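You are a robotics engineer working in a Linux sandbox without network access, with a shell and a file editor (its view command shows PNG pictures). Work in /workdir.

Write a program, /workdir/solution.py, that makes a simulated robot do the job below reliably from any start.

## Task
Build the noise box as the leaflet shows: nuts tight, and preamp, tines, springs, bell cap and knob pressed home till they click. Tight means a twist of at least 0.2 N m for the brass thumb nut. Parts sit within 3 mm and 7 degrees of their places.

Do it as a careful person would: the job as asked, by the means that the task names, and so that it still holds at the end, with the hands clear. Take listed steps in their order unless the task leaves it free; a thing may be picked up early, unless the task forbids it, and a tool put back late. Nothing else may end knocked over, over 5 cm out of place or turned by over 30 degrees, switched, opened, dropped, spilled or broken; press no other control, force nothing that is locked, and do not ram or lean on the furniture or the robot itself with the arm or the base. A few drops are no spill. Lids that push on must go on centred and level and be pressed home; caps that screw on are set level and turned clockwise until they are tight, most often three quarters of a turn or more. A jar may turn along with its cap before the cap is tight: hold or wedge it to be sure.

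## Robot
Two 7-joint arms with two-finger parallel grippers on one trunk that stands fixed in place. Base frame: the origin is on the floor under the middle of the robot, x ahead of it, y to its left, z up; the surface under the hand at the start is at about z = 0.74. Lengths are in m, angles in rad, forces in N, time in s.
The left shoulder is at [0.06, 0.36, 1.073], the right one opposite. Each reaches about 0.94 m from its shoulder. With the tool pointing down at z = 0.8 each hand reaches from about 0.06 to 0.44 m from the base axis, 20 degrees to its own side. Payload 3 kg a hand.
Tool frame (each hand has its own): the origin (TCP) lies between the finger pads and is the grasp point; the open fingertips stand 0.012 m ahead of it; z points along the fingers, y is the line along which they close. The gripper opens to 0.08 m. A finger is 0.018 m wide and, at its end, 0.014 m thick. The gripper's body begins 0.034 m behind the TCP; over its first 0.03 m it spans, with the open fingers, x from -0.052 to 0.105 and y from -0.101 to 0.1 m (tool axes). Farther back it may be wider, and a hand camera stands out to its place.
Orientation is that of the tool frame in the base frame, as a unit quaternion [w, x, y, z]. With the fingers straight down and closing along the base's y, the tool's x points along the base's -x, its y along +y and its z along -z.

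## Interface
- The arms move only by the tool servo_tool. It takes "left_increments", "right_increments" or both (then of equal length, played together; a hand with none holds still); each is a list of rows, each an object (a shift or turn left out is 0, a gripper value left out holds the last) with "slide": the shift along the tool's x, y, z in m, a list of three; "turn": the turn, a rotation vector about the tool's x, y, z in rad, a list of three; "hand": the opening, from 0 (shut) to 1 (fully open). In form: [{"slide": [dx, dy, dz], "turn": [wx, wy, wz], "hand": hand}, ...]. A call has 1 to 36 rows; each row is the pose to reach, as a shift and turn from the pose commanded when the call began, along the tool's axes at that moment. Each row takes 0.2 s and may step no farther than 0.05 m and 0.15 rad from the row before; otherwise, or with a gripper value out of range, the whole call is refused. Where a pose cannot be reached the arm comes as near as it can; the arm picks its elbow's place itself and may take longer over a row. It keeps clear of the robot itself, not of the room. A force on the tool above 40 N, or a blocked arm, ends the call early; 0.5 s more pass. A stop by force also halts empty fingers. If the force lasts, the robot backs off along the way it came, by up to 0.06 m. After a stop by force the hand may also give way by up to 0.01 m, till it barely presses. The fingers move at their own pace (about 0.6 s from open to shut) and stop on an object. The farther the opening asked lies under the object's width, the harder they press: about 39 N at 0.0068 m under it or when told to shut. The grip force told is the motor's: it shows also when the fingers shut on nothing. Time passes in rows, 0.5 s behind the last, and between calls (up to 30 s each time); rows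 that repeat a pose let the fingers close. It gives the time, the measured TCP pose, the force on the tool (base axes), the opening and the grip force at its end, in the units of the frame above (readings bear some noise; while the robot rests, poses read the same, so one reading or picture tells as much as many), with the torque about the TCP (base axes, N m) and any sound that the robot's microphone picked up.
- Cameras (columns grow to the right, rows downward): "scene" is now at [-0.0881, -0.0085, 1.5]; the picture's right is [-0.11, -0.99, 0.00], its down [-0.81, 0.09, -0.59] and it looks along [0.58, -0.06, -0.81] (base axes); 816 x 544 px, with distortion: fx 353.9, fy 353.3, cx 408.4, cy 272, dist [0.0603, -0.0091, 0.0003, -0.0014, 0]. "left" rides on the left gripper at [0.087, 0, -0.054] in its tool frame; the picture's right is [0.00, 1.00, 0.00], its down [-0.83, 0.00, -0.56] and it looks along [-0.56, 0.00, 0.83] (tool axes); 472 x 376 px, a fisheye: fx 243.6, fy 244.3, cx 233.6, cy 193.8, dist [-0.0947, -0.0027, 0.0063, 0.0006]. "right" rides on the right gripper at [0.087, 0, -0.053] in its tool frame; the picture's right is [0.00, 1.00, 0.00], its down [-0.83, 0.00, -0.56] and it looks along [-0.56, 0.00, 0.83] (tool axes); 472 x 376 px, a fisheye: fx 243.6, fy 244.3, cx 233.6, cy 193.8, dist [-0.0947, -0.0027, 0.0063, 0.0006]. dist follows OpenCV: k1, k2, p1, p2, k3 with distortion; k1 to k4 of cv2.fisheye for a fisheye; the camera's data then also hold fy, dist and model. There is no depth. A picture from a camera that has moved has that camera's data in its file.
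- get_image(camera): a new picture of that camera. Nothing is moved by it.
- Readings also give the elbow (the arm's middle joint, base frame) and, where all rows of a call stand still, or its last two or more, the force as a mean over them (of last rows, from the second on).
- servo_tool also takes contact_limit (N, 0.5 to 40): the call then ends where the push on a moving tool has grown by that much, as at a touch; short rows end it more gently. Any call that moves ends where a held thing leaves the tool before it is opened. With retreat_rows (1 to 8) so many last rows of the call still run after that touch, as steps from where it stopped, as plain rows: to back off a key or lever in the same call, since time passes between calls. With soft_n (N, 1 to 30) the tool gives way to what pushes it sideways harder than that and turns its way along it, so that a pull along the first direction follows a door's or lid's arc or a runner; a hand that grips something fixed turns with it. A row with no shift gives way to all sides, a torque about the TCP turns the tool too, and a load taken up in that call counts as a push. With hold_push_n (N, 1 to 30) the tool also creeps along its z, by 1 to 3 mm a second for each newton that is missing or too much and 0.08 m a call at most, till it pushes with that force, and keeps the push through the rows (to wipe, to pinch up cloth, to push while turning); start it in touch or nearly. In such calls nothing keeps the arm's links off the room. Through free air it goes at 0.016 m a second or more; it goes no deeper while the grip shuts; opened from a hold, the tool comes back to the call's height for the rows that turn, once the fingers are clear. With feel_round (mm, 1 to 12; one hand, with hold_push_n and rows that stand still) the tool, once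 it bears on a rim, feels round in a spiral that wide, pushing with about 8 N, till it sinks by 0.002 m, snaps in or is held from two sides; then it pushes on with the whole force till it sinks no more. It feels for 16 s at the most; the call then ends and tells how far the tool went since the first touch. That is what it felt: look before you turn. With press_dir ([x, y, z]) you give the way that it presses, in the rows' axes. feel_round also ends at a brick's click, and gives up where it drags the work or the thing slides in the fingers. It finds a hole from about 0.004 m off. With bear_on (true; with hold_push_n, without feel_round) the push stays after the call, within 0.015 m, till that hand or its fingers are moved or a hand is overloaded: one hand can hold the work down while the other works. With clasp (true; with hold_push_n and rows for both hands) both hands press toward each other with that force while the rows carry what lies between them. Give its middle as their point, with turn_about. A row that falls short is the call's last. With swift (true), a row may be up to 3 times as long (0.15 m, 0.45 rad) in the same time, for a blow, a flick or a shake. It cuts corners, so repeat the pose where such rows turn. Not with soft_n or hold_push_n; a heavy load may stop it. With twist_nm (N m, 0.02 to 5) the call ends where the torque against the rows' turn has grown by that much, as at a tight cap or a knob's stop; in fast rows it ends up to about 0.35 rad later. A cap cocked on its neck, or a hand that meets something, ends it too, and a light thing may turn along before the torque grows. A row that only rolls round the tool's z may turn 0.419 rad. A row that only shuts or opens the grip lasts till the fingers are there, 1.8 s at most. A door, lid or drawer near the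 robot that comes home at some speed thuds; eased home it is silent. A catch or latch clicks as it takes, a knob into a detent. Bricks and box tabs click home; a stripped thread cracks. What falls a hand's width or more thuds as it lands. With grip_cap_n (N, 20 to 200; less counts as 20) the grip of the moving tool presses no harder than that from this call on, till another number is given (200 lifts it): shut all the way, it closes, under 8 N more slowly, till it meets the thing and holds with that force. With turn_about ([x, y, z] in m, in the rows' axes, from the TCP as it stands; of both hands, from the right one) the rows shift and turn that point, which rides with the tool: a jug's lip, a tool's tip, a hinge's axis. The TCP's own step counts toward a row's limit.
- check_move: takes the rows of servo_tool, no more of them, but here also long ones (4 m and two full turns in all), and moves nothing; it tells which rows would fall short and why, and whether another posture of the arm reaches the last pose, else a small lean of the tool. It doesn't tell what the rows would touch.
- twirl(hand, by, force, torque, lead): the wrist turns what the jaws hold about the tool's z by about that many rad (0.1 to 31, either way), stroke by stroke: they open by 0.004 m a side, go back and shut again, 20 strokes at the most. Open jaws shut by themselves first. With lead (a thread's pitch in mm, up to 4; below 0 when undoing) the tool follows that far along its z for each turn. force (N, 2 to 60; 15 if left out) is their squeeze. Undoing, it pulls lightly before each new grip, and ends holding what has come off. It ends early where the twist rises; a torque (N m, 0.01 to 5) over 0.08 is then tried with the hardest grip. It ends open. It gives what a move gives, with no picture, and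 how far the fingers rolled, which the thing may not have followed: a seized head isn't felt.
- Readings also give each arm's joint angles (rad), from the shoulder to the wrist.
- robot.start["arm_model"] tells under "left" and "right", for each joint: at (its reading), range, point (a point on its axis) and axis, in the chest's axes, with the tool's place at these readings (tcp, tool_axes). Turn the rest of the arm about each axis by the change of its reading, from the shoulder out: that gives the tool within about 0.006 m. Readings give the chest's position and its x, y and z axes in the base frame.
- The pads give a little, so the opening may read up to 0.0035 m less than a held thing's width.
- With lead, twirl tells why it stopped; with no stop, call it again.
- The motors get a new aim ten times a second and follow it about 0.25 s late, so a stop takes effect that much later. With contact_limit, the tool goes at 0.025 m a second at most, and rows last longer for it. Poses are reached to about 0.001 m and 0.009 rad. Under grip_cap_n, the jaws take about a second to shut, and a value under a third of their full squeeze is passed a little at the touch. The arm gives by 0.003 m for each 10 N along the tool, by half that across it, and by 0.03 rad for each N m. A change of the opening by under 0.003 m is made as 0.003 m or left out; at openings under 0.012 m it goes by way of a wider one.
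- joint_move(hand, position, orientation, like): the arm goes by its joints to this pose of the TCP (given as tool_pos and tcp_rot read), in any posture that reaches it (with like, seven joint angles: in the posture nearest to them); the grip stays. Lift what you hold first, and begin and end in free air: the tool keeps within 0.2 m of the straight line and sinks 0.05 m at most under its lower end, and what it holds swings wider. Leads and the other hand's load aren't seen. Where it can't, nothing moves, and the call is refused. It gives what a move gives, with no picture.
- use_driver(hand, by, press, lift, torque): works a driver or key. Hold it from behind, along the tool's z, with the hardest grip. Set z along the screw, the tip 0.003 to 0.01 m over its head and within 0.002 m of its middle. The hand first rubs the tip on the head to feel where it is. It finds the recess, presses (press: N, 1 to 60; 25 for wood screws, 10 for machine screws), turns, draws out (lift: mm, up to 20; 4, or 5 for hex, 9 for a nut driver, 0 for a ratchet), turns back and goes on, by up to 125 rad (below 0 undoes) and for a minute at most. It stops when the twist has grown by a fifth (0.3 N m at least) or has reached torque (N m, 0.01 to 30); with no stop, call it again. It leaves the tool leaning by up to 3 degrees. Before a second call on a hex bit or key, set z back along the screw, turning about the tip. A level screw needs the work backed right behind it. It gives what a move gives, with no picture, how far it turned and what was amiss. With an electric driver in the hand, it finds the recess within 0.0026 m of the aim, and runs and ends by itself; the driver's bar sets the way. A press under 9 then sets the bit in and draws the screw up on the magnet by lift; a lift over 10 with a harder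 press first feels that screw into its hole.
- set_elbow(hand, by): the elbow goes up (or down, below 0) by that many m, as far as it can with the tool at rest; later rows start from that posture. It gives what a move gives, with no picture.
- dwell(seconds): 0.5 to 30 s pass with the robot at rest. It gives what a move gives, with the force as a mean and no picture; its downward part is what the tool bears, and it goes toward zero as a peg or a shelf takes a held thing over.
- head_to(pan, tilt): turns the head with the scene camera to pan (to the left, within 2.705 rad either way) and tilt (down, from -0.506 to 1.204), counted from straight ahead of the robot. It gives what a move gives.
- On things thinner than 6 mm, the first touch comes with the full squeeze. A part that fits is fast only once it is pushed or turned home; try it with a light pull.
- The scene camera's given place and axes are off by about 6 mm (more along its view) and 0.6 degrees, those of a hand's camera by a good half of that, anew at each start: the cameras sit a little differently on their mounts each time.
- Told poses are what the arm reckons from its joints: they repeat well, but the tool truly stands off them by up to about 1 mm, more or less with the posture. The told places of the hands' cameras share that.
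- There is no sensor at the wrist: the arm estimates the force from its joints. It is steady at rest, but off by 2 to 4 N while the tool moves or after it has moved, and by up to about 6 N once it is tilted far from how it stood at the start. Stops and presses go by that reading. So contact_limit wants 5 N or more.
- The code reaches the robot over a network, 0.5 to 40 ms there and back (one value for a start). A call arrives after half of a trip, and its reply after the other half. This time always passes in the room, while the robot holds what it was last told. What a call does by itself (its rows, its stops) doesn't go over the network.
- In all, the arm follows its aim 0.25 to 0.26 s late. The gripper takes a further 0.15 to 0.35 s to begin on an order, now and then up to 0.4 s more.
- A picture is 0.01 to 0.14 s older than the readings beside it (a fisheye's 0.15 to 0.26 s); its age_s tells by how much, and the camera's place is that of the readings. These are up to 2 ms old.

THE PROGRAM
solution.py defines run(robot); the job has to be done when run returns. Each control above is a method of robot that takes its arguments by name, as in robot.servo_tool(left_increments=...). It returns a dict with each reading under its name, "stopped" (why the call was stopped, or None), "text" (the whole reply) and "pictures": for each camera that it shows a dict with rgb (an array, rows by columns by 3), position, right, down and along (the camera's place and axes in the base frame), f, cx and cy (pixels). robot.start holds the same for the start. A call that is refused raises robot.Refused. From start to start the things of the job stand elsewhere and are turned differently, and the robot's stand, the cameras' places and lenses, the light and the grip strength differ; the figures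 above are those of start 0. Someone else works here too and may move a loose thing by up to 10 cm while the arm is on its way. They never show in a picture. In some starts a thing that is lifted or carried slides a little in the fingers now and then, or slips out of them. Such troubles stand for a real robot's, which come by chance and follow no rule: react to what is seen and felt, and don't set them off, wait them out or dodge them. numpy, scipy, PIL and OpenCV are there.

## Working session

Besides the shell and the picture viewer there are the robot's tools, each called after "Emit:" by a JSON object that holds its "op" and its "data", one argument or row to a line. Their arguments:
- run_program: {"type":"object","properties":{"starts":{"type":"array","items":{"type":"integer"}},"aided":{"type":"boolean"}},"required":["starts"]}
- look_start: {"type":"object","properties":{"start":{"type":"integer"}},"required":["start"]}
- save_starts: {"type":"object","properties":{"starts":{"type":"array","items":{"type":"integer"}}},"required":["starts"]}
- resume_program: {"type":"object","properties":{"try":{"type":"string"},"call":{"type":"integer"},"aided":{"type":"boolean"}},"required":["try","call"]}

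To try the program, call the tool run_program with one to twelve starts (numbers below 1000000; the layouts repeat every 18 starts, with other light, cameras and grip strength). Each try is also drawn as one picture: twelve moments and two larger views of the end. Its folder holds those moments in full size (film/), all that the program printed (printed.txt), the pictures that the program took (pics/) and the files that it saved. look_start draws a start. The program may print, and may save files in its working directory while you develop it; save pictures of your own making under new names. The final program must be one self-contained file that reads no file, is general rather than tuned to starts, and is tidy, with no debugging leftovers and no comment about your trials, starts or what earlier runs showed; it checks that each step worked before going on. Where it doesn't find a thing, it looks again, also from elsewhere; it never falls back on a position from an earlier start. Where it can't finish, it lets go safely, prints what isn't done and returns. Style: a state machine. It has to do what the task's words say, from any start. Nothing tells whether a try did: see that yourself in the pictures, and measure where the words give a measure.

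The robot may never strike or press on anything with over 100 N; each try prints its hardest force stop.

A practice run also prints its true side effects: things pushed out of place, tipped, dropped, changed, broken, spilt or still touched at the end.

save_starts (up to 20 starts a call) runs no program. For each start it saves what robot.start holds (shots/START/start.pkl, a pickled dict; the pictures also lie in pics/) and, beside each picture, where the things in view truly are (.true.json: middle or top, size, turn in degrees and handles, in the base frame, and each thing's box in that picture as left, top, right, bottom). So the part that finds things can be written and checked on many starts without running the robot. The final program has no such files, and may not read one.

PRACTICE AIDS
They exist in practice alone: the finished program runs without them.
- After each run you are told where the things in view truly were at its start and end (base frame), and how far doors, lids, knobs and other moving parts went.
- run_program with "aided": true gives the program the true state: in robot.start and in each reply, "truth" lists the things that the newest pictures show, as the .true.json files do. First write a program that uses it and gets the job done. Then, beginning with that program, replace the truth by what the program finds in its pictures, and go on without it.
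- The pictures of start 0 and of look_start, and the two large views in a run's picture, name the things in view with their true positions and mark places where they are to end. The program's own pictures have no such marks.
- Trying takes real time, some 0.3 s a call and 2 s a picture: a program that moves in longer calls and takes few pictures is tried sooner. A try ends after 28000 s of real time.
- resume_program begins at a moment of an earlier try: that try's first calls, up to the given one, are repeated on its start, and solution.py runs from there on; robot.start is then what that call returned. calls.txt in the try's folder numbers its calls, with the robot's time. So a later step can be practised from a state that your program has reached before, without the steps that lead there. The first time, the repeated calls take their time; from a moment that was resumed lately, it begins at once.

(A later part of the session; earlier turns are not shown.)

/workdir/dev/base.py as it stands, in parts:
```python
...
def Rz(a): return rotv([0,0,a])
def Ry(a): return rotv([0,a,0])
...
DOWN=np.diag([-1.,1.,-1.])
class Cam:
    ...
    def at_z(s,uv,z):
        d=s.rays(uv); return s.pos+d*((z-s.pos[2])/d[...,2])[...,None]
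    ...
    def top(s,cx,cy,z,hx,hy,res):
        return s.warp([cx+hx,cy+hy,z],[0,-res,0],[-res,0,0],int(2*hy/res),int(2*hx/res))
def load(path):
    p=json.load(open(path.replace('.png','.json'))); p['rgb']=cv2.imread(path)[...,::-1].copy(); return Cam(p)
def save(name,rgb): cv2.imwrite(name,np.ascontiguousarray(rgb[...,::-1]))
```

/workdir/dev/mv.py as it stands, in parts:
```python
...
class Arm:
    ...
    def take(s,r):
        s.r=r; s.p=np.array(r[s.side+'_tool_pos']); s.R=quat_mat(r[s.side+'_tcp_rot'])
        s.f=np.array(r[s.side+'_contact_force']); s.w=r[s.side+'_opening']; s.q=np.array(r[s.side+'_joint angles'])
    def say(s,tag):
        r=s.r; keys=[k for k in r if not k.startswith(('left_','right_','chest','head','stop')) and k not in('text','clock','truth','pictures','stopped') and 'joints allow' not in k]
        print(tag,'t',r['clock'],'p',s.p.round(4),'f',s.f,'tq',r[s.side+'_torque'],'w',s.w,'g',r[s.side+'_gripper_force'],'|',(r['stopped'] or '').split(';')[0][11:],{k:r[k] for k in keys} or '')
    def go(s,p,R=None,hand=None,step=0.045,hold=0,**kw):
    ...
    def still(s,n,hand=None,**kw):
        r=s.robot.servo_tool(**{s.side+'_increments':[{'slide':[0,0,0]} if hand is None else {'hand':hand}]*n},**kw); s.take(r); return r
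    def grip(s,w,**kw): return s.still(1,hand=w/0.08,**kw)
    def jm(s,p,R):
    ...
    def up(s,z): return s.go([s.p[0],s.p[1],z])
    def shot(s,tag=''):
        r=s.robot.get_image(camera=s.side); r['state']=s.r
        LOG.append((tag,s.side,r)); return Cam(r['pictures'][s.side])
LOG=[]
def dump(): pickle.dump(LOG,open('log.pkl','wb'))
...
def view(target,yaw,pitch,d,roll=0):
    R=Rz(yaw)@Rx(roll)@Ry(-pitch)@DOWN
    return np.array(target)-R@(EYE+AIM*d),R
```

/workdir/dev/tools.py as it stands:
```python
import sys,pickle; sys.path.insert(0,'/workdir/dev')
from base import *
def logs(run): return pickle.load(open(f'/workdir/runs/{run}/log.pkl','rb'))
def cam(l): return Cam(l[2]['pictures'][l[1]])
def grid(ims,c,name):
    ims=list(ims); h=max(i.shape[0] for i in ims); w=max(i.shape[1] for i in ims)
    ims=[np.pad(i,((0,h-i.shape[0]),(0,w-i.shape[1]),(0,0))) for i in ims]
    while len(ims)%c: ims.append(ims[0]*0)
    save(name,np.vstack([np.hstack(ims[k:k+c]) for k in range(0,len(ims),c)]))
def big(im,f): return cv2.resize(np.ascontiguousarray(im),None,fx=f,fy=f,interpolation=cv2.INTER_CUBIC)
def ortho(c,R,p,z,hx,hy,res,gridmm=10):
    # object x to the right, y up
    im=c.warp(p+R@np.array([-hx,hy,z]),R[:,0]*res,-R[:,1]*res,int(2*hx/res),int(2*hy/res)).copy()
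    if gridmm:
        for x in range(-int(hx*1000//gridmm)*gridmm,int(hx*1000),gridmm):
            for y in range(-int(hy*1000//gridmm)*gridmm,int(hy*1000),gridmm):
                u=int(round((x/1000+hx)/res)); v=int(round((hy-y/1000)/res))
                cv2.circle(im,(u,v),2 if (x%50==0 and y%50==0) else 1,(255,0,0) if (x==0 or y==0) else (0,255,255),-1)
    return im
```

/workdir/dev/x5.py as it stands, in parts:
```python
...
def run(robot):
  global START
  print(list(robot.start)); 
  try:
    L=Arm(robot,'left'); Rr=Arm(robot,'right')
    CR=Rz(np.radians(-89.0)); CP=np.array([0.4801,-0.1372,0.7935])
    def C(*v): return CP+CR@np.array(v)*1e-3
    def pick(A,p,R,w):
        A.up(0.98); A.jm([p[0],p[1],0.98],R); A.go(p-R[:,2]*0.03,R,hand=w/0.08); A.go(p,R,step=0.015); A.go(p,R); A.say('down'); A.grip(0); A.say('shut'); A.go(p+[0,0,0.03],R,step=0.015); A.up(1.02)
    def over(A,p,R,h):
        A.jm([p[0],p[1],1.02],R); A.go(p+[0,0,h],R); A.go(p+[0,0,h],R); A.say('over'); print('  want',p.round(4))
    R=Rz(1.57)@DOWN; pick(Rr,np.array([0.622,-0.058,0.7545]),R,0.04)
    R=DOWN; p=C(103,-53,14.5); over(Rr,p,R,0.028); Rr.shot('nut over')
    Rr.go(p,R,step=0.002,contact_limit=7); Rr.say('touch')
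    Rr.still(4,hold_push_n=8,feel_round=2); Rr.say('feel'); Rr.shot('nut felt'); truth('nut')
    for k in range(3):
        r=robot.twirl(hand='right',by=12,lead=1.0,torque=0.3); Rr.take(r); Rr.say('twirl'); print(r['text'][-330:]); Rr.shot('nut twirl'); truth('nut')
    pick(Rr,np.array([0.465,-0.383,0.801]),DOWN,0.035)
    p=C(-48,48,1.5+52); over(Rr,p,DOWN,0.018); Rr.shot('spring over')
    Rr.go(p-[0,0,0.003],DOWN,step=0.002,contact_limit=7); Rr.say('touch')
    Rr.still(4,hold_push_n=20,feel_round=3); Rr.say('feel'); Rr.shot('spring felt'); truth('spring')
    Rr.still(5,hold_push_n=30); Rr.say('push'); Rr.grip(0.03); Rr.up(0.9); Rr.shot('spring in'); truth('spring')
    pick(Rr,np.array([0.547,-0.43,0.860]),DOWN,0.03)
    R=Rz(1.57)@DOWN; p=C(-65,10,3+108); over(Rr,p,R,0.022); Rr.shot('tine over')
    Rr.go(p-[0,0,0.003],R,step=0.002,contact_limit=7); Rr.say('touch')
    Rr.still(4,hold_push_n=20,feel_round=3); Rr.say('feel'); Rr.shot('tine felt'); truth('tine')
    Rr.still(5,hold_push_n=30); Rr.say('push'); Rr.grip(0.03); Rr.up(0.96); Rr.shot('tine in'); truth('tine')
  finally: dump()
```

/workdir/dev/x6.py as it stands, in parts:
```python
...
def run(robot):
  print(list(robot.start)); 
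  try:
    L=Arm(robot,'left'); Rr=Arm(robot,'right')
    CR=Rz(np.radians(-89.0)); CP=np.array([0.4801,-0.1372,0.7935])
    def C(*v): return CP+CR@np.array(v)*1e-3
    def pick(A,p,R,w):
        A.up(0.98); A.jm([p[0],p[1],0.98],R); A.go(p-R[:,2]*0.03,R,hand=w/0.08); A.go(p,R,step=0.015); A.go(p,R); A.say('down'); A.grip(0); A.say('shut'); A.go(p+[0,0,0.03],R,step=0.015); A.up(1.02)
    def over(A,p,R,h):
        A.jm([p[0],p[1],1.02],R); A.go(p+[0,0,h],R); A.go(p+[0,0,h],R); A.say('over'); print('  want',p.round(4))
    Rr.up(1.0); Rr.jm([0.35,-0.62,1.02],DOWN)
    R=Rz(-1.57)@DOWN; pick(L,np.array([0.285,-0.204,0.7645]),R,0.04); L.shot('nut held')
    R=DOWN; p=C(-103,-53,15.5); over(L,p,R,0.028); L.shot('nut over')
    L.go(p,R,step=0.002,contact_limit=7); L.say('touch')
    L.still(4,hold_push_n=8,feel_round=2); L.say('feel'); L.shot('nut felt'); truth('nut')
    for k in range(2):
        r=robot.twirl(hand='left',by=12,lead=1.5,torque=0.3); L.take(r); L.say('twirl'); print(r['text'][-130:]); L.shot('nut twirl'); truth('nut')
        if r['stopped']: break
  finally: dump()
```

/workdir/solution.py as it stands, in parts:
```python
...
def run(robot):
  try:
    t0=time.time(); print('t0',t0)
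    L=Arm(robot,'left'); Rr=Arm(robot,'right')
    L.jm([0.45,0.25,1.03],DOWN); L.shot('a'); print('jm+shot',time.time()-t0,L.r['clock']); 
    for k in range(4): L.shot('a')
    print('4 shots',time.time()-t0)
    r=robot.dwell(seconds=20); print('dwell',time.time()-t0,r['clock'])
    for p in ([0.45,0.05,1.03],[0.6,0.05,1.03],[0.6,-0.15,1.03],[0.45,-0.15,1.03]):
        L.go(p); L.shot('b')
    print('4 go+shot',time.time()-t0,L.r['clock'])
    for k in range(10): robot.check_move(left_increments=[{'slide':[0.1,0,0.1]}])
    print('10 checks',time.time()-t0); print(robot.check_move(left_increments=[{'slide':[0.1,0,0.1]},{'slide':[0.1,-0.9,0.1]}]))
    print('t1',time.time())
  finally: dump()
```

```bash
cd /workdir; for d in runs/01[1-9]*; do echo $d; grep -v '^jm left\|^{' $d/printed.txt | tr '\n' ' '; echo; done; cat runs/011*/printed.txt
```

```text
runs/011_start0
t0 1798358147.2997797 jm+shot 3.69498872756958 1.9 4 shots 8.917147636413574 dwell 28.091667413711548 22.6 4 go+shot 44.427709341049194 28.6 10 checks 46.368143796920776 t1 1798358195.1140876 
runs/011_start1
t0 1798358147.255224 jm+shot 3.4165725708007812 1.8 4 shots 7.754043817520142 dwell 25.128918647766113 22.3 4 go+shot 42.84227466583252 29.7 10 checks 44.47821545600891 t1 1798358192.8264837 
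runs/011_start2
t0 1798358181.8658369 jm+shot 5.190505504608154 2.4 4 shots 10.524550437927246 dwell 28.35230040550232 23.1 4 go+shot 45.0052535533905 28.9 10 checks 46.7637734413147 t1 1798358230.4117644 
runs/011_start3
t0 1798358186.7713735 jm+shot 5.291346073150635 2.5 4 shots 12.349419832229614 dwell 33.649874210357666 23.2 4 go+shot 52.0545437335968 30.0 10 checks 53.85400319099426 t1 1798358242.0766885 
runs/011_start4
t0 1798358147.2573943 jm+shot 3.8484950065612793 2.1 4 shots 8.941395282745361 dwell 29.029001235961914 22.9 4 go+shot 47.22443151473999 30.3 10 checks 49.07521200180054 t1 1798358197.7277591 
runs/011_start5
t0 1798358187.5711675 jm+shot 4.662645578384399 2.2 4 shots 11.546786546707153 dwell 33.422369718551636 22.9 4 go+shot 51.24278974533081 28.6 10 checks 52.953054904937744 t1 1798358242.1561658 
runs/011_start6
t0 1798358147.2646947 jm+shot 3.5426740646362305 1.5 4 shots 8.943081140518188 dwell 26.648342847824097 22.1 4 go+shot 46.57255411148071 30.0 10 checks 48.33139228820801 t1 1798358196.920087 
runs/011_start7
t0 1798358189.6538436 jm+shot 3.851930856704712 1.6 4 shots 10.694376468658447 dwell 31.39962673187256 22.2 4 go+shot 48.26242470741272 27.7 10 checks 49.982874155044556 t1 1798358240.7454984 
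t0 1798358147.2997797
jm left dt 1.9 dq 0.7 err [-0.2  0.3 -0.2] [-4. -2.  2.] qerr 0.01 c 0.03 
jm+shot 3.69498872756958 1.9
4 shots 8.917147636413574
dwell 28.091667413711548 22.6
4 go+shot 44.427709341049194 28.6
10 checks 46.368143796920776
{'stopped': None, 'text': 'left hand would fall short: row 2 (row 2: the arm would meet the other arm; short by 0.75 m and 0.0 rad; no clear posture reaches the last pose from here)', 'left hand would fall short': 'row 2 (row 2: the arm would meet the other arm; short by 0.75 m and 0.0 rad; no clear posture reaches the last pose from here)', 'truth': [{'name': 'teal microphone puck', 'centre': [0.29, 0.179, 0.761], 'size': [0.036, 0.036, 0.024], 'yaw': 25.0, 'tilt': 0, 'foot_top_z': [0.749, 0.773]}, {'name': 'block battery', 'centre': [0.318, 0.125, 0.757], 'size': [0.05, 0.026, 0.017], 'yaw': -5.0, 'tilt': 0, 'foot_top_z': [0.749, 0.766]}, {'name': 'soundboard', 'centre': [0.526, 0.152, 0.776], 'size': [0.236, 0.136, 0.043], 'yaw': 161.0, 'tilt': 3, 'foot_top_z': [0.749, 0.803]}, {'name': 'copper bell', 'centre': [0.376, -0.413, 0.758], 'size': [0.048, 0.048, 0.018], 'yaw': 14.0, 'tilt': 0, 'foot_top_z': [0.749, 0.767]}, {'name': 'green preamp block', 'centre': [0.28, -0.034, 0.758], 'size': [0.03, 0.044, 0.019], 'yaw': 116.0, 'tilt': 0, 'foot_top_z': [0.749, 0.768]}, {'name': 'brass thumb nut', 'centre': [0.285, -0.204, 0.756], 'size': [0.025, 0.025, 0.014], 'yaw': -92.0, 'tilt': 0, 'foot_top_z': [0.749, 0.763]}, {'name': 'brass thumb nut', 'centre': [0.622, -0.058, 0.747], 'size': [0.025, 0.025, 0.014], 'yaw': 118.0, 'tilt': 0, 'foot_top_z': [0.74, 0.754]}, {'name': 'brass thumb nut', 'centre': [0.289, -0.411, 0.756], 'size': [0.025, 0.025, 0.014], 'yaw': 64.0, 'tilt': 0, 'foot_top_z': [0.749, 0.763]}, {'name': 'brass thumb nut',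 'centre': [0.312, -0.364, 0.756], 'size': [0.025, 0.025, 0.014], 'yaw': -102.0, 'tilt': 0, 'foot_top_z': [0.749, 0.763]}, {'name': 'coil spring', 'centre': [0.633, -0.252, 0.75], 'size': [0.02, 0.02, 0.059], 'yaw': 131.0, 'tilt': 92, 'foot_top_z': [0.739, 0.76]}, {'name': 'coil spring', 'centre': [0.465, -0.383, 0.778], 'size': [0.02, 0.02, 0.059], 'yaw': -89.0, 'tilt': 0, 'foot_top_z': [0.749, 0.808]}, {'name': 'coil spring', 'centre': [0.465, -0.441, 0.778], 'size': [0.02, 0.02, 0.059], 'yaw': -89.0, 'tilt': 0, 'foot_top_z': [0.749, 0.808]}, {'name': 'red tine', 'centre': [0.547, -0.43, 0.809], 'size': [0.015, 0.015, 0.115], 'yaw': -95.0, 'tilt': 0, 'foot_top_z': [0.752, 0.867]}, {'name': 'orange tine', 'centre': [0.547, -0.31, 0.804], 'size': [0.015, 0.015, 0.105], 'yaw': -92.0, 'tilt': 0, 'foot_top_z': [0.752, 0.857]}, {'name': 'yellow tine', 'centre': [0.547, -0.51, 0.799], 'size': [0.015, 0.015, 0.095], 'yaw': -89.0, 'tilt': 0, 'foot_top_z': [0.752, 0.847]}, {'name': 'green tine', 'centre': [0.547, -0.35, 0.794], 'size': [0.015, 0.015, 0.085], 'yaw': -94.0, 'tilt': 0, 'foot_top_z': [0.752, 0.837]}], 'pictures': {}}
t1 1798358195.1140876
t0 1798358147.255224
jm left dt 1.8 dq 0.6 err [0.1 0.2 0.1] [ 0.  0. -2.] qerr 0.00 c 0.03 
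jm+shot 3.4165725708007812 1.8
4 shots 7.754043817520142
dwell 25.128918647766113 22.3
4 go+shot 42.84227466583252 29.7
10 checks 44.47821545600891
{'stopped': None, 'text': 'left hand would fall short: row 2 (row 2: the arm would meet the other arm; short by 0.703 m and 0.0 rad; no clear posture reaches the last pose from here)', 'left hand would fall short': 'row 2 (row 2: the arm would meet the other arm; short by 0.703 m and 0.0 rad; no clear posture reaches the last pose from here)', 'truth': [{'name': 'teal microphone puck', 'centre': [0.444, -0.166, 0.761], 'size': [0.036, 0.036, 0.024], 'yaw': 106.0, 'tilt': 0, 'foot_top_z': [0.749, 0.773]}, {'name': 'block battery', 'centre': [0.541, 0.089, 0.757], 'size': [0.05, 0.026, 0.017], 'yaw': -6.0, 'tilt': 0, 'foot_top_z': [0.749, 0.766]}, {'name': 'soundboard', 'centre': [0.65, 0.078, 0.778], 'size': [0.236, 0.136, 0.043], 'yaw': -91.0, 'tilt': 0, 'foot_top_z': [0.757, 0.8]}, {'name': 'copper bell', 'centre': [0.452, -0.43, 0.758], 'size': [0.048, 0.048, 0.018], 'yaw': -37.0, 'tilt': 0, 'foot_top_z': [0.749, 0.767]}, {'name': 'green preamp block', 'centre': [0.428, -0.036, 0.758], 'size': [0.03, 0.044, 0.019], 'yaw': -59.0, 'tilt': 0, 'foot_top_z': [0.749, 0.768]}, {'name': 'brass thumb nut', 'centre': [0.466, 0.196, 0.756], 'size': [0.025, 0.025, 0.014], 'yaw': 162.0, 'tilt': 0, 'foot_top_z': [0.749, 0.763]}, {'name': 'brass thumb nut', 'centre': [0.791, -0.118, 0.747], 'size': [0.025, 0.025, 0.014], 'yaw': 35.0, 'tilt': 0, 'foot_top_z': [0.74, 0.754]}, {'name': 'brass thumb nut', 'centre': [0.418, 0.071, 0.752], 'size': [0.025, 0.025, 0.014], 'yaw': -163.0, 'tilt': 52, 'foot_top_z': [0.736, 0.767]}, {'name': 'brass thumb nut', 'centre': [0.754, -0.355, 0.749], 'size': [0.025, 0.025, 0.014], 'yaw': -159.0, 'tilt': 19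, 'foot_top_z': [0.737, 0.761]}, {'name': 'coil spring', 'centre': [0.72, -0.633, 0.749], 'size': [0.02, 0.02, 0.059], 'yaw': 101.0, 'tilt': 92, 'foot_top_z': [0.736, 0.762]}, {'name': 'coil spring', 'centre': [0.615, -0.433, 0.778], 'size': [0.02, 0.02, 0.059], 'yaw': -89.0, 'tilt': 0, 'foot_top_z': [0.749, 0.808]}, {'name': 'coil spring', 'centre': [0.615, -0.491, 0.778], 'size': [0.02, 0.02, 0.059], 'yaw': -89.0, 'tilt': 0, 'foot_top_z': [0.749, 0.808]}, {'name': 'red tine', 'centre': [0.697, -0.48, 0.809], 'size': [0.015, 0.015, 0.115], 'yaw': -95.0, 'tilt': 0, 'foot_top_z': [0.752, 0.867]}, {'name': 'orange tine', 'centre': [0.697, -0.36, 0.804], 'size': [0.015, 0.015, 0.105], 'yaw': -92.0, 'tilt': 0, 'foot_top_z': [0.752, 0.857]}, {'name': 'yellow tine', 'centre': [0.697, -0.56, 0.799], 'size': [0.015, 0.015, 0.095], 'yaw': -89.0, 'tilt': 0, 'foot_top_z': [0.752, 0.847]}, {'name': 'green tine', 'centre': [0.697, -0.4, 0.794], 'size': [0.015, 0.015, 0.085], 'yaw': -94.0, 'tilt': 0, 'foot_top_z': [0.752, 0.837]}], 'pictures': {}}
t1 1798358192.8264837
t0 1798358181.8658369
jm left dt 2.4 dq 1.0 err [-0.2  0.3 -0.1] [ 4. -6. -4.] qerr 0.01 c 0.03 
jm+shot 5.190505504608154 2.4
4 shots 10.524550437927246
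dwell 28.35230040550232 23.1
4 go+shot 45.0052535533905 28.9
10 checks 46.7637734413147
{'stopped': None, 'text': 'left hand would fall short: row 2 (row 2: the arm would meet the other arm; short by 0.728 m and 0.0 rad; no clear posture reaches the last pose from here)', 'left hand would fall short': 'row 2 (row 2: the arm would meet the other arm; short by 0.728 m and 0.0 rad; no clear posture reaches the last pose from here)', 'truth': [{'name': 'teal microphone puck', 'centre': [0.4, 0.088, 0.761], 'size': [0.036, 0.036, 0.024], 'yaw': -93.0, 'tilt': 0, 'foot_top_z': [0.749, 0.773]}, {'name': 'block battery', 'centre': [0.468, 0.294, 0.757], 'size': [0.05, 0.026, 0.017], 'yaw': -30.0, 'tilt': 0, 'foot_top_z': [0.749, 0.766]}, {'name': 'soundboard', 'centre': [0.612, 0.232, 0.778], 'size': [0.236, 0.136, 0.043], 'yaw': 107.0, 'tilt': 0, 'foot_top_z': [0.757, 0.8]}, {'name': 'copper bell', 'centre': [0.389, -0.288, 0.758], 'size': [0.048, 0.048, 0.018], 'yaw': -121.0, 'tilt': 0, 'foot_top_z': [0.749, 0.767]}, {'name': 'green preamp block', 'centre': [0.396, -0.094, 0.758], 'size': [0.03, 0.044, 0.019], 'yaw': 30.0, 'tilt': 0, 'foot_top_z': [0.749, 0.768]}, {'name': 'brass thumb nut', 'centre': [0.382, -0.017, 0.756], 'size': [0.025, 0.025, 0.014], 'yaw': 86.0, 'tilt': 0, 'foot_top_z': [0.749, 0.763]}, {'name': 'brass thumb nut', 'centre': [0.363, -0.158, 0.752], 'size': [0.025, 0.025, 0.014], 'yaw': 89.0, 'tilt': 90, 'foot_top_z': [0.737, 0.767]}, {'name': 'brass thumb nut', 'centre': [0.728, -0.257, 0.747], 'size': [0.025, 0.025, 0.014], 'yaw': 146.0, 'tilt': 0, 'foot_top_z': [0.74, 0.754]}, {'name': 'brass thumb nut', 'centre': [0.454, -0.394, 0.756], 'size': [0.025, 0.025, 0.014], 'yaw': -12.0, 'tilt': 0, 'foot_top_z': [0.749, 0.763]}, {'name': 'coil spring', 'centre':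 [0.656, -0.522, 0.749], 'size': [0.02, 0.02, 0.059], 'yaw': -106.0, 'tilt': 92, 'foot_top_z': [0.736, 0.762]}, {'name': 'coil spring', 'centre': [0.565, -0.333, 0.778], 'size': [0.02, 0.02, 0.059], 'yaw': -89.0, 'tilt': 0, 'foot_top_z': [0.749, 0.808]}, {'name': 'coil spring', 'centre': [0.565, -0.391, 0.778], 'size': [0.02, 0.02, 0.059], 'yaw': -89.0, 'tilt': 0, 'foot_top_z': [0.749, 0.808]}, {'name': 'red tine', 'centre': [0.647, -0.38, 0.809], 'size': [0.015, 0.015, 0.115], 'yaw': -95.0, 'tilt': 0, 'foot_top_z': [0.752, 0.867]}, {'name': 'orange tine', 'centre': [0.647, -0.26, 0.804], 'size': [0.015, 0.015, 0.105], 'yaw': -92.0, 'tilt': 0, 'foot_top_z': [0.752, 0.857]}, {'name': 'yellow tine', 'centre': [0.647, -0.46, 0.799], 'size': [0.015, 0.015, 0.095], 'yaw': -89.0, 'tilt': 0, 'foot_top_z': [0.752, 0.847]}, {'name': 'green tine', 'centre': [0.647, -0.3, 0.794], 'size': [0.015, 0.015, 0.085], 'yaw': -94.0, 'tilt': 0, 'foot_top_z': [0.752, 0.837]}], 'pictures': {}}
t1 1798358230.4117644
t0 1798358186.7713735
jm left dt 2.5 dq 1.0 err [-0.1  0.  -0.1] [ 4. -2. -2.] qerr 0.01 c 0.03 
jm+shot 5.291346073150635 2.5
4 shots 12.349419832229614
dwell 33.649874210357666 23.2
4 go+shot 52.0545437335968 30.0
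10 checks 53.85400319099426
{'stopped': None, 'text': 'left hand would fall short: row 2 (row 2: the arm would meet the other arm; short by 0.848 m and 0.0 rad; no clear posture reaches the last pose from here)', 'left hand would fall short': 'row 2 (row 2: the arm would meet the other arm; short by 0.848 m and 0.0 rad; no clear posture reaches the last pose from here)', 'truth': [{'name': 'teal microphone puck', 'centre': [0.446, 0.256, 0.761], 'size': [0.036, 0.036, 0.024], 'yaw': -173.0, 'tilt': 0, 'foot_top_z': [0.749, 0.773]}, {'name': 'block battery', 'centre': [0.433, 0.202, 0.757], 'size': [0.05, 0.026, 0.017], 'yaw': -171.0, 'tilt': 0, 'foot_top_z': [0.749, 0.766]}, {'name': 'soundboard', 'centre': [0.635, 0.201, 0.778], 'size': [0.236, 0.136, 0.043], 'yaw': -117.0, 'tilt': 3, 'foot_top_z': [0.749, 0.808]}, {'name': 'copper bell', 'centre': [0.73, -0.214, 0.749], 'size': [0.048, 0.048, 0.018], 'yaw': 41.0, 'tilt': 0, 'foot_top_z': [0.74, 0.758]}, {'name': 'green preamp block', 'centre': [0.382, 0.045, 0.758], 'size': [0.03, 0.044, 0.019], 'yaw': 83.0, 'tilt': 0, 'foot_top_z': [0.749, 0.768]}, {'name': 'brass thumb nut', 'centre': [0.366, -0.078, 0.751], 'size': [0.025, 0.025, 0.014], 'yaw': 150.0, 'tilt': 43, 'foot_top_z': [0.735, 0.766]}, {'name': 'brass thumb nut', 'centre': [0.461, -0.332, 0.756], 'size': [0.025, 0.025, 0.014], 'yaw': -22.0, 'tilt': 0, 'foot_top_z': [0.749, 0.763]}, {'name': 'brass thumb nut', 'centre': [0.364, -0.234, 0.749], 'size': [0.025, 0.025, 0.014], 'yaw': 43.0, 'tilt': 17, 'foot_top_z': [0.737, 0.761]}, {'name': 'brass thumb nut', 'centre': [0.366, -0.309, 0.749], 'size': [0.025, 0.025, 0.014], 'yaw': -20.0, 'tilt': 19, 'foot_top_z': [0.737, 0.761]}, {'name': 'coil spring', 'centre': [0.474, -0.525, 0.759], 'size': [0.02, 0.02, 0.059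], 'yaw': -24.0, 'tilt': 92, 'foot_top_z': [0.748, 0.769]}, {'name': 'coil spring', 'centre': [0.565, -0.383, 0.778], 'size': [0.02, 0.02, 0.059], 'yaw': -89.0, 'tilt': 0, 'foot_top_z': [0.749, 0.808]}, {'name': 'coil spring', 'centre': [0.565, -0.441, 0.778], 'size': [0.02, 0.02, 0.059], 'yaw': -89.0, 'tilt': 0, 'foot_top_z': [0.749, 0.808]}, {'name': 'red tine', 'centre': [0.647, -0.43, 0.809], 'size': [0.015, 0.015, 0.115], 'yaw': -95.0, 'tilt': 0, 'foot_top_z': [0.752, 0.867]}, {'name': 'orange tine', 'centre': [0.647, -0.31, 0.804], 'size': [0.015, 0.015, 0.105], 'yaw': -92.0, 'tilt': 0, 'foot_top_z': [0.752, 0.857]}, {'name': 'yellow tine', 'centre': [0.647, -0.51, 0.799], 'size': [0.015, 0.015, 0.095], 'yaw': -89.0, 'tilt': 0, 'foot_top_z': [0.752, 0.847]}, {'name': 'green tine', 'centre': [0.647, -0.35, 0.794], 'size': [0.015, 0.015, 0.085], 'yaw': -94.0, 'tilt': 0, 'foot_top_z': [0.752, 0.837]}], 'pictures': {}}
t1 1798358242.0766885
t0 1798358147.2573943
jm left dt 2.1 dq 0.4 err [ 0.  -0.7  0. ] [0. 0. 2.] qerr 0.00 c 0.03 
jm+shot 3.8484950065612793 2.1
4 shots 8.941395282745361
dwell 29.029001235961914 22.9
4 go+shot 47.22443151473999 30.3
10 checks 49.07521200180054
{'stopped': None, 'text': 'left hand would fall short: row 2 (row 2: the arm would meet the other arm; short by 0.799 m and 0.0 rad; no clear posture reaches the last pose from here)', 'left hand would fall short': 'row 2 (row 2: the arm would meet the other arm; short by 0.799 m and 0.0 rad; no clear posture reaches the last pose from here)', 'truth': [{'name': 'teal microphone puck', 'centre': [0.462, -0.092, 0.757], 'size': [0.036, 0.036, 0.024], 'yaw': 180.0, 'tilt': 20, 'foot_top_z': [0.739, 0.774]}, {'name': 'block battery', 'centre': [0.495, 0.092, 0.757], 'size': [0.05, 0.026, 0.017], 'yaw':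 176.0, 'tilt': 0, 'foot_top_z': [0.749, 0.766]}, {'name': 'soundboard', 'centre': [0.7, 0.078, 0.778], 'size': [0.236, 0.136, 0.043], 'yaw': -91.0, 'tilt': 0, 'foot_top_z': [0.757, 0.8]}, {'name': 'copper bell', 'centre': [0.516, -0.55, 0.758], 'size': [0.048, 0.048, 0.018], 'yaw': 137.0, 'tilt': 0, 'foot_top_z': [0.749, 0.767]}, {'name': 'green preamp block', 'centre': [0.57, 0.174, 0.758], 'size': [0.03, 0.044, 0.019], 'yaw': 113.0, 'tilt': 0, 'foot_top_z': [0.749, 0.768]}, {'name': 'brass thumb nut', 'centre': [0.815, -0.237, 0.747], 'size': [0.025, 0.025, 0.014], 'yaw': -176.0, 'tilt': 0, 'foot_top_z': [0.74, 0.754]}, {'name': 'brass thumb nut', 'centre': [0.583, 0.063, 0.756], 'size': [0.025, 0.025, 0.014], 'yaw': 67.0, 'tilt': 0, 'foot_top_z': [0.749, 0.763]}, {'name': 'brass thumb nut', 'centre': [0.492, -0.257, 0.756], 'size': [0.025, 0.025, 0.014], 'yaw': -157.0, 'tilt': 0, 'foot_top_z': [0.749, 0.763]}, {'name': 'brass thumb nut', 'centre': [0.813, -0.424, 0.747], 'size': [0.025, 0.025, 0.014], 'yaw': 162.0, 'tilt': 0, 'foot_top_z': [0.74, 0.754]}, {'name': 'coil spring', 'centre': [0.442, -0.497, 0.749], 'size': [0.02, 0.02, 0.059], 'yaw': 75.0, 'tilt': 94, 'foot_top_z': [0.734, 0.764]}, {'name': 'coil spring', 'centre': [0.665, -0.433, 0.778], 'size': [0.02, 0.02, 0.059], 'yaw': -89.0, 'tilt': 0, 'foot_top_z': [0.749, 0.808]}, {'name': 'coil spring', 'centre': [0.665, -0.491, 0.778], 'size': [0.02, 0.02, 0.059], 'yaw': -89.0, 'tilt': 0, 'foot_top_z': [0.749, 0.808]}, {'name': 'red tine', 'centre': [0.747, -0.48, 0.809], 'size': [0.015, 0.015, 0.115], 'yaw': -95.0, 'tilt': 0, 'foot_top_z': [0.752, 0.867]}, {'name': 'orange tine', 'centre': [0.747, -0.36, 0.804], 'size': [0.015, 0.015, 0.105], 'yaw': -92.0, 'tilt': 0, 'foot_top_z': [0.752, 0.857]}, {'name': 'yellow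 tine', 'centre': [0.747, -0.56, 0.799], 'size': [0.015, 0.015, 0.095], 'yaw': -89.0, 'tilt': 0, 'foot_top_z': [0.752, 0.847]}, {'name': 'green tine', 'centre': [0.747, -0.4, 0.794], 'size': [0.015, 0.015, 0.085], 'yaw': -94.0, 'tilt': 0, 'foot_top_z': [0.752, 0.837]}], 'pictures': {}}
t1 1798358197.7277591
t0 1798358187.5711675
jm left dt 2.2 dq 0.9 err [-0.2 -0.1  0.5] [ 2. -2. -2.] qerr 0.01 c 0.03 
jm+shot 4.662645578384399 2.2
4 shots 11.546786546707153
dwell 33.422369718551636 22.9
4 go+shot 51.24278974533081 28.6
10 checks 52.953054904937744
{'stopped': None, 'text': 'left hand would fall short: row 2 (row 2: the arm is stretched; short by 0.661 m and 0.0 rad; no clear posture reaches the last pose from here)', 'left hand would fall short': 'row 2 (row 2: the arm is stretched; short by 0.661 m and 0.0 rad; no clear posture reaches the last pose from here)', 'truth': [{'name': 'teal microphone puck', 'centre': [0.253, 0.199, 0.752], 'size': [0.036, 0.036, 0.024], 'yaw': 91.0, 'tilt': 0, 'foot_top_z': [0.74, 0.764]}, {'name': 'block battery', 'centre': [0.314, 0.241, 0.757], 'size': [0.05, 0.026, 0.017], 'yaw': 67.0, 'tilt': 0, 'foot_top_z': [0.749, 0.766]}, {'name': 'soundboard', 'centre': [0.483, 0.266, 0.778], 'size': [0.236, 0.136, 0.043], 'yaw': 67.0, 'tilt': 7, 'foot_top_z': [0.74, 0.817]}, {'name': 'copper bell', 'centre': [0.293, -0.467, 0.758], 'size': [0.048, 0.048, 0.018], 'yaw': 130.0, 'tilt': 0, 'foot_top_z': [0.749, 0.767]}, {'name': 'green preamp block', 'centre': [0.27, -0.036, 0.757], 'size': [0.03, 0.044, 0.019], 'yaw': -62.0, 'tilt': 20, 'foot_top_z': [0.739, 0.775]}, {'name': 'brass thumb nut', 'centre': [0.441, -0.281, 0.756], 'size': [0.025, 0.025, 0.014], 'yaw': 72.0, 'tilt': 0, 'foot_top_z': [0.749, 0.763]}, {'name': 'brass thumb nut', 'centre':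 [0.25, -0.325, 0.747], 'size': [0.025, 0.025, 0.014], 'yaw': 150.0, 'tilt': 0, 'foot_top_z': [0.74, 0.754]}, {'name': 'brass thumb nut', 'centre': [0.298, -0.379, 0.756], 'size': [0.025, 0.025, 0.014], 'yaw': -5.0, 'tilt': 0, 'foot_top_z': [0.749, 0.763]}, {'name': 'brass thumb nut', 'centre': [0.265, -0.117, 0.749], 'size': [0.025, 0.025, 0.014], 'yaw': 23.0, 'tilt': 18, 'foot_top_z': [0.737, 0.761]}, {'name': 'coil spring', 'centre': [0.293, -0.197, 0.759], 'size': [0.02, 0.02, 0.059], 'yaw': 17.0, 'tilt': 92, 'foot_top_z': [0.748, 0.77]}, {'name': 'coil spring', 'centre': [0.465, -0.333, 0.778], 'size': [0.02, 0.02, 0.059], 'yaw': -89.0, 'tilt': 0, 'foot_top_z': [0.749, 0.808]}, {'name': 'coil spring', 'centre': [0.465, -0.391, 0.778], 'size': [0.02, 0.02, 0.059], 'yaw': -89.0, 'tilt': 0, 'foot_top_z': [0.749, 0.808]}, {'name': 'red tine', 'centre': [0.547, -0.38, 0.809], 'size': [0.015, 0.015, 0.115], 'yaw': -95.0, 'tilt': 0, 'foot_top_z': [0.752, 0.867]}, {'name': 'orange tine', 'centre': [0.547, -0.26, 0.804], 'size': [0.015, 0.015, 0.105], 'yaw': -92.0, 'tilt': 0, 'foot_top_z': [0.752, 0.857]}, {'name': 'yellow tine', 'centre': [0.547, -0.46, 0.799], 'size': [0.015, 0.015, 0.095], 'yaw': -89.0, 'tilt': 0, 'foot_top_z': [0.752, 0.847]}, {'name': 'green tine', 'centre': [0.547, -0.3, 0.794], 'size': [0.015, 0.015, 0.085], 'yaw': -94.0, 'tilt': 0, 'foot_top_z': [0.752, 0.837]}], 'pictures': {}}
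t1 1798358242.1561658
t0 1798358147.2646947
jm left dt 1.5 dq 0.4 err [0.1 0.4 0.4] [ 4. -4.  0.] qerr 0.00 c 0.03 
jm+shot 3.5426740646362305 1.5
4 shots 8.943081140518188
dwell 26.648342847824097 22.1
4 go+shot 46.57255411148071 30.0
10 checks 48.33139228820801
{'stopped': None, 'text': 'left hand would fall short: row 2 (row 2: the arm would meet the other arm; short by 0.78 m and 0.0 rad; no clear posture reaches the last pose from here)', 'left hand would fall short': 'row 2 (row 2: the arm would meet the other arm; short by 0.78 m and 0.0 rad; no clear posture reaches the last pose from here)', 'truth': [{'name': 'teal microphone puck', 'centre': [0.349, 0.128, 0.761], 'size': [0.036, 0.036, 0.024], 'yaw': 127.0, 'tilt': 0, 'foot_top_z': [0.749, 0.773]}, {'name': 'block battery', 'centre': [0.314, 0.015, 0.754], 'size': [0.05, 0.026, 0.017], 'yaw': 80.0, 'tilt': 40, 'foot_top_z': [0.739, 0.769]}, {'name': 'soundboard', 'centre': [0.6, 0.229, 0.777], 'size': [0.236, 0.136, 0.043], 'yaw': 14.0, 'tilt': 5, 'foot_top_z': [0.749, 0.804]}, {'name': 'copper bell', 'centre': [0.426, -0.427, 0.758], 'size': [0.048, 0.048, 0.018], 'yaw': -109.0, 'tilt': 0, 'foot_top_z': [0.749, 0.767]}, {'name': 'green preamp block', 'centre': [0.358, 0.225, 0.758], 'size': [0.03, 0.044, 0.019], 'yaw': -17.0, 'tilt': 0, 'foot_top_z': [0.749, 0.768]}, {'name': 'brass thumb nut', 'centre': [0.712, 0.028, 0.747], 'size': [0.025, 0.025, 0.014], 'yaw': 128.0, 'tilt': 0, 'foot_top_z': [0.74, 0.754]}, {'name': 'brass thumb nut', 'centre': [0.495, -0.284, 0.756], 'size': [0.025, 0.025, 0.014], 'yaw': 137.0, 'tilt': 0, 'foot_top_z': [0.749, 0.763]}, {'name': 'brass thumb nut', 'centre': [0.327, -0.089, 0.756], 'size': [0.025, 0.025, 0.014], 'yaw': 104.0, 'tilt': 0, 'foot_top_z': [0.749, 0.763]}, {'name':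 'brass thumb nut', 'centre': [0.354, -0.316, 0.756], 'size': [0.025, 0.025, 0.014], 'yaw': 45.0, 'tilt': 0, 'foot_top_z': [0.749, 0.763]}, {'name': 'coil spring', 'centre': [0.659, -0.034, 0.755], 'size': [0.02, 0.02, 0.059], 'yaw': 37.0, 'tilt': 103, 'foot_top_z': [0.739, 0.772]}, {'name': 'coil spring', 'centre': [0.515, -0.333, 0.778], 'size': [0.02, 0.02, 0.059], 'yaw': -89.0, 'tilt': 0, 'foot_top_z': [0.749, 0.808]}, {'name': 'coil spring', 'centre': [0.515, -0.391, 0.778], 'size': [0.02, 0.02, 0.059], 'yaw': -89.0, 'tilt': 0, 'foot_top_z': [0.749, 0.808]}, {'name': 'red tine', 'centre': [0.597, -0.38, 0.809], 'size': [0.015, 0.015, 0.115], 'yaw': -95.0, 'tilt': 0, 'foot_top_z': [0.752, 0.867]}, {'name': 'orange tine', 'centre': [0.597, -0.26, 0.804], 'size': [0.015, 0.015, 0.105], 'yaw': -92.0, 'tilt': 0, 'foot_top_z': [0.752, 0.857]}, {'name': 'yellow tine', 'centre': [0.597, -0.46, 0.799], 'size': [0.015, 0.015, 0.095], 'yaw': -89.0, 'tilt': 0, 'foot_top_z': [0.752, 0.847]}, {'name': 'green tine', 'centre': [0.597, -0.3, 0.794], 'size': [0.015, 0.015, 0.085], 'yaw': -94.0, 'tilt': 0, 'foot_top_z': [0.752, 0.837]}], 'pictures': {}}
t1 1798358196.920087
t0 1798358189.6538436
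jm left dt 1.6 dq 0.4 err [-0.2 -0.4  0.4] [ 0. -2.  0.] qerr 0.00 c 0.03 
jm+shot 3.851930856704712 1.6
4 shots 10.694376468658447
dwell 31.39962673187256 22.2
4 go+shot 48.26242470741272 27.7
10 checks 49.982874155044556
{'stopped': None, 'text': 'left hand would fall short: row 2 (row 2: the arm would meet the other arm; short by 0.81 m and 0.0 rad; no clear posture reaches the last pose from here)', 'left hand would fall short': 'row 2 (row 2: the arm would meet the other arm; short by 0.81 m and 0.0 rad; no clear posture reaches the last pose from here)', 'truth': [{'name': 'teal microphone puck', 'centre': [0.355, 0.261, 0.752], 'size': [0.036, 0.036, 0.024], 'yaw': -28.0, 'tilt': 0, 'foot_top_z': [0.74, 0.764]}, {'name': 'block battery', 'centre': [0.395, 0.032, 0.757], 'size': [0.05, 0.026, 0.017], 'yaw': 16.0, 'tilt': 0, 'foot_top_z': [0.749, 0.766]}, {'name': 'soundboard', 'centre': [0.625, 0.252, 0.778], 'size': [0.236, 0.136, 0.043], 'yaw': -152.0, 'tilt': 4, 'foot_top_z': [0.749, 0.808]}, {'name': 'copper bell', 'centre': [0.471, -0.51, 0.754], 'size': [0.048, 0.048, 0.018], 'yaw': 51.0, 'tilt': 12, 'foot_top_z': [0.738, 0.77]}, {'name': 'green preamp block', 'centre': [0.433, 0.291, 0.758], 'size': [0.03, 0.044, 0.019], 'yaw': 8.0, 'tilt': 0, 'foot_top_z': [0.749, 0.768]}, {'name': 'brass thumb nut', 'centre': [0.363, 0.159, 0.749], 'size': [0.025, 0.025, 0.014], 'yaw': -121.0, 'tilt': 16, 'foot_top_z': [0.737, 0.76]}, {'name': 'brass thumb nut', 'centre': [0.35, -0.036, 0.747], 'size': [0.025, 0.025, 0.014], 'yaw': 12.0, 'tilt': 0, 'foot_top_z': [0.74, 0.754]}, {'name': 'brass thumb nut', 'centre': [0.416, -0.035, 0.756], 'size': [0.025, 0.025, 0.014], 'yaw': 51.0, 'tilt': 0, 'foot_top_z': [0.749, 0.763]}, {'name': 'brass thumb nut', 'centre': [0.378, 0.099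, 0.756], 'size': [0.025, 0.025, 0.014], 'yaw': -34.0, 'tilt': 0, 'foot_top_z': [0.749, 0.763]}, {'name': 'coil spring', 'centre': [0.69, -0.505, 0.749], 'size': [0.02, 0.02, 0.059], 'yaw': -79.0, 'tilt': 92, 'foot_top_z': [0.736, 0.762]}, {'name': 'coil spring', 'centre': [0.565, -0.333, 0.778], 'size': [0.02, 0.02, 0.059], 'yaw': -89.0, 'tilt': 0, 'foot_top_z': [0.749, 0.808]}, {'name': 'coil spring', 'centre': [0.565, -0.391, 0.778], 'size': [0.02, 0.02, 0.059], 'yaw': -89.0, 'tilt': 0, 'foot_top_z': [0.749, 0.808]}, {'name': 'red tine', 'centre': [0.647, -0.38, 0.809], 'size': [0.015, 0.015, 0.115], 'yaw': -95.0, 'tilt': 0, 'foot_top_z': [0.752, 0.867]}, {'name': 'orange tine', 'centre': [0.647, -0.26, 0.804], 'size': [0.015, 0.015, 0.105], 'yaw': -92.0, 'tilt': 0, 'foot_top_z': [0.752, 0.857]}, {'name': 'yellow tine', 'centre': [0.647, -0.46, 0.799], 'size': [0.015, 0.015, 0.095], 'yaw': -89.0, 'tilt': 0, 'foot_top_z': [0.752, 0.847]}, {'name': 'green tine', 'centre': [0.647, -0.3, 0.794], 'size': [0.015, 0.015, 0.085], 'yaw': -94.0, 'tilt': 0, 'foot_top_z': [0.752, 0.837]}], 'pictures': {}}
t1 1798358240.7454984
```

```bash
cd /workdir
python3 -c "
import sys; sys.path.insert(0,'dev')
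from tools import *
L=logs('009_start0'); c=cam(L[0])
for n,(u,v),z in (('knob',(208,162),0.757),('cap',(351,238),0.747)):
    print(n,c.at_z([471-u/1.4,375-v/1.4],z).round(4))
c=Cam(pickle.load(open('shots/0/start.pkl','rb'))['pictures']['right']); im=c.top(0.38,-0.45,0.752,0.16,0.16,0.0004); save('tmp/a.png',im)
"; ls runs/010_start0/film
```

```text
knob [ 0.4768 -0.501   0.757 ]
cap [ 0.2631 -0.3596  0.747 ]
00_71s.png
01_84s.png
02_109s.png
03_115s.png
04_132s.png
05_149s.png
06_166s.png
07_192s.png
08_220s.png
09_232s.png
10_258s.png
11_274s.png
```

View /workdir/tmp/a.png

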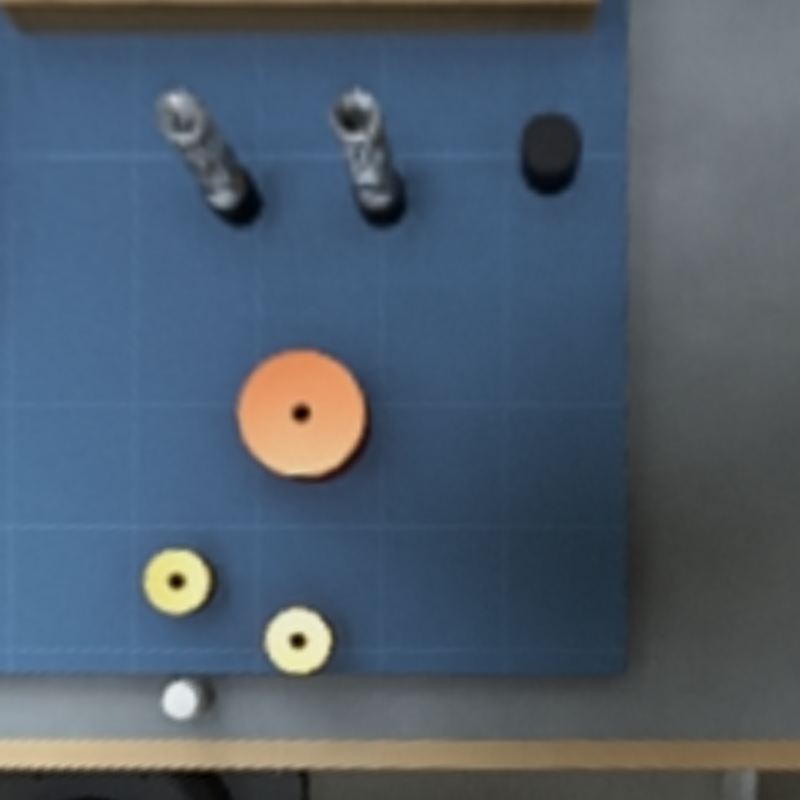

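```bash
cd /workdir; cat > dev/x9.py <<'EOF'
def truth(name):
    r=LOG[-1][2]; print('  truth',[(t['name'][:9],t['centre'],t['yaw'],t['tilt']) for t in r['truth'] if (name in t['name'] or 'board' in t['name']) and abs(t['centre'][0]-.48)<.08 and abs(t['centre'][1]+.14)<.13])
def run(robot):
  try:
    L=Arm(robot,'left'); Rr=Arm(robot,'right')
    CR=Rz(np.radians(-89.0)); CP=np.array([0.4801,-0.1372,0.7935])
    def C(*v): return CP+CR@np.array(v)*1e-3
    def pick(A,p,R,w,R2=None):
        A.up(0.98); A.jm([p[0],p[1],0.98],R if R2 is None else R2)
        if R2 is not None: A.go(p-R[:,2]*0.03,R2,hand=w/0.08); A.go(p,R2,step=0.015); A.grip(0); A.grip(w)
        for k in range(3):
            A.go(p-R[:,2]*0.03,R,hand=w/0.08); A.go(p,R,step=0.015); A.grip(0); A.say('shut'); A.go(p+[0,0,0.03],R,step=0.015)
            if A.w>0.002 and not A.r['stopped']: break
            A.grip(w)
        A.up(1.02); A.shot('held')
    def over(A,p,R,h):
        A.jm([p[0],p[1],1.02],R); A.go(p+[0,0,h],R); A.go(p+[0,0,h],R); A.say('over'); print('  want',p.round(4))
    def insert(A,name,p,R,h,n,w):
        over(A,p,R,h); A.shot(name+' over'); A.go(p-[0,0,0.004],R,step=0.002,contact_limit=7); A.say('touch')
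        A.still(4,hold_push_n=n,feel_round=3); A.say('feel'); A.shot(name+' felt'); truth(name)
        if n>10: A.still(4,hold_push_n=30); A.say('push')
        A.grip(w); A.go(A.p+[0,0,0.03]); A.shot(name+' in'); truth(name); A.up(0.98)
    for tag,t,ys in (('knob',[0.474,-0.506,0.757],(0,-1.2)),('bell',[0.376,-0.413,0.758],(0,))):
        for y in ys:
            for pitch in (0,0.45):
                p,R=view(t,y,pitch,0.17); Rr.jm(p,R); Rr.shot(tag)
    Rr.up(0.98)
    pick(Rr,np.array([0.474,-0.506,0.7645]),Rz(1.57)@DOWN,0.045,R2=DOWN)
    insert(Rr,'knob',C(48,-40,16),DOWN,0.022,20,0.04)
    pick(Rr,np.array([0.376,-0.413,0.7645]),DOWN,0.07)
    insert(Rr,'bell',C(-42,-38,24+15.5-6),DOWN,0.028,8,0.062)
    pick(Rr,np.array([0.547,-0.43,0.860]),DOWN,0.03)
    insert(Rr,'tine',C(-65,10,3+108),Rz(1.57)@DOWN,0.022,20,0.02)
    Rr.up(1.02); Rr.jm([0.35,-0.72,1.05],DOWN)
    for y,pitch in ((-1.57,0),(-1.57,0.45),(-0.6,0.2)):
        p,R=view([0.261,-0.361,0.747],y,pitch,0.17); L.jm(p,R); L.shot('cap')
    pick(L,np.array([0.259,-0.361,0.7555]),DOWN,0.035)
    insert(L,'cap',C(-42,-38,50),Ry(-0.0)@DOWN,0.02,20,0.03)
  finally: dump()
EOF
sed -i 's/    pick(Rr,np.array(\[0.547,-0.43,0.860\]),DOWN,0.03)/    #T/; s/    insert(Rr,.tine.,C(-65,10,3+108),Rz(1.57)@DOWN,0.022,20,0.02)/    #U/' dev/x9.py
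python3 - <<'EOF'
s=open('/workdir/dev/x9.py').read()
s=s.replace("    #T\n    #U\n","")
s=s.replace("  finally: dump()","""    R=Rz(-1.57)@DOWN; pick(L,np.array([0.285,-0.204,0.7645]),R,0.04)
    R=DOWN; p=C(103,-53,15.5); over(L,p,R,0.028)
    L.go(p,R,step=0.002,contact_limit=7); L.say('touch')
    L.still(4,hold_push_n=8,feel_round=2); L.say('feel'); L.shot('nut felt'); truth('nut')
    P=L.p.copy()
    def yaw(): return Rot.from_matrix(L.R@DOWN).as_euler('ZYX')[0]
    def roll(a,hand,step=0.41,**kw):
        n=math.ceil(abs(a)/step); rows=[{'hand':hand}]+[{'turn':[0,0,a*(i+1)/n],'hand':hand} for i in range(n)]
        r=robot.servo_tool(left_increments=rows,**kw); L.take(r); return r
    tot=0
    for k in range(15):
        roll(L.q[6]-1.7,0.034/0.08); y=yaw()
        L.go(P-[0,0,tot/6283.],Rz(y)@DOWN)
        r=roll(4.0,0,twist_nm=0.25,grip_cap_n=20); tot+=(y-yaw()+.1)%6.2832-.1; L.say('fwd %.1f'%tot)
        if k%3==0 or r['stopped']: L.shot('nut'); truth('nut')
        if r['stopped'] and tot>30: break
    L.still(4); L.say('still')
    L.grip(0.034); L.say('open'); L.shot('nut open'); truth('nut')
    roll(L.q[6]-1.0,0.034/0.08)
    for cap in (20,200):
        L.grip(0,grip_cap_n=cap); L.still(3); L.say('shut')
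        for k in range(7):
            r=robot.servo_tool(left_increments=[{'turn':[0,0,0.03]}]*3); L.take(r); L.say('inch %.3f'%yaw())
        L.grip(0.034); L.say('open'); L.shot('nut'); truth('nut')
    r=robot.twirl(hand='left',by=1.0,lead=1.0,torque=0.3); L.take(r); L.say('twirl %.3f'%yaw()); print(r['stopped']); L.shot('nut twirl'); truth('nut')
    L.up(1.0); L.jm([0.4,0.45,1.03],DOWN)
    b=[t for t in LOG[-1][2]['truth'] if 'board' in t['name']][0]; CP[:2]=b['centre'][:2]; CR=Rz(np.radians(b['yaw']))
    pick(Rr,np.array([0.547,-0.43,0.860]),DOWN,0.03)
    insert(Rr,'tine',C(-65,10,3+108),Rz(1.57)@DOWN,0.022,20,0.02)
    print('.'+' '*1500)
  finally: dump()""")
open('/workdir/dev/x9.py','w').write(s)
EOF
cat dev/base.py dev/start0.py dev/kin.py dev/mv.py dev/x9.py > solution.py
```

```text
(no output)
```

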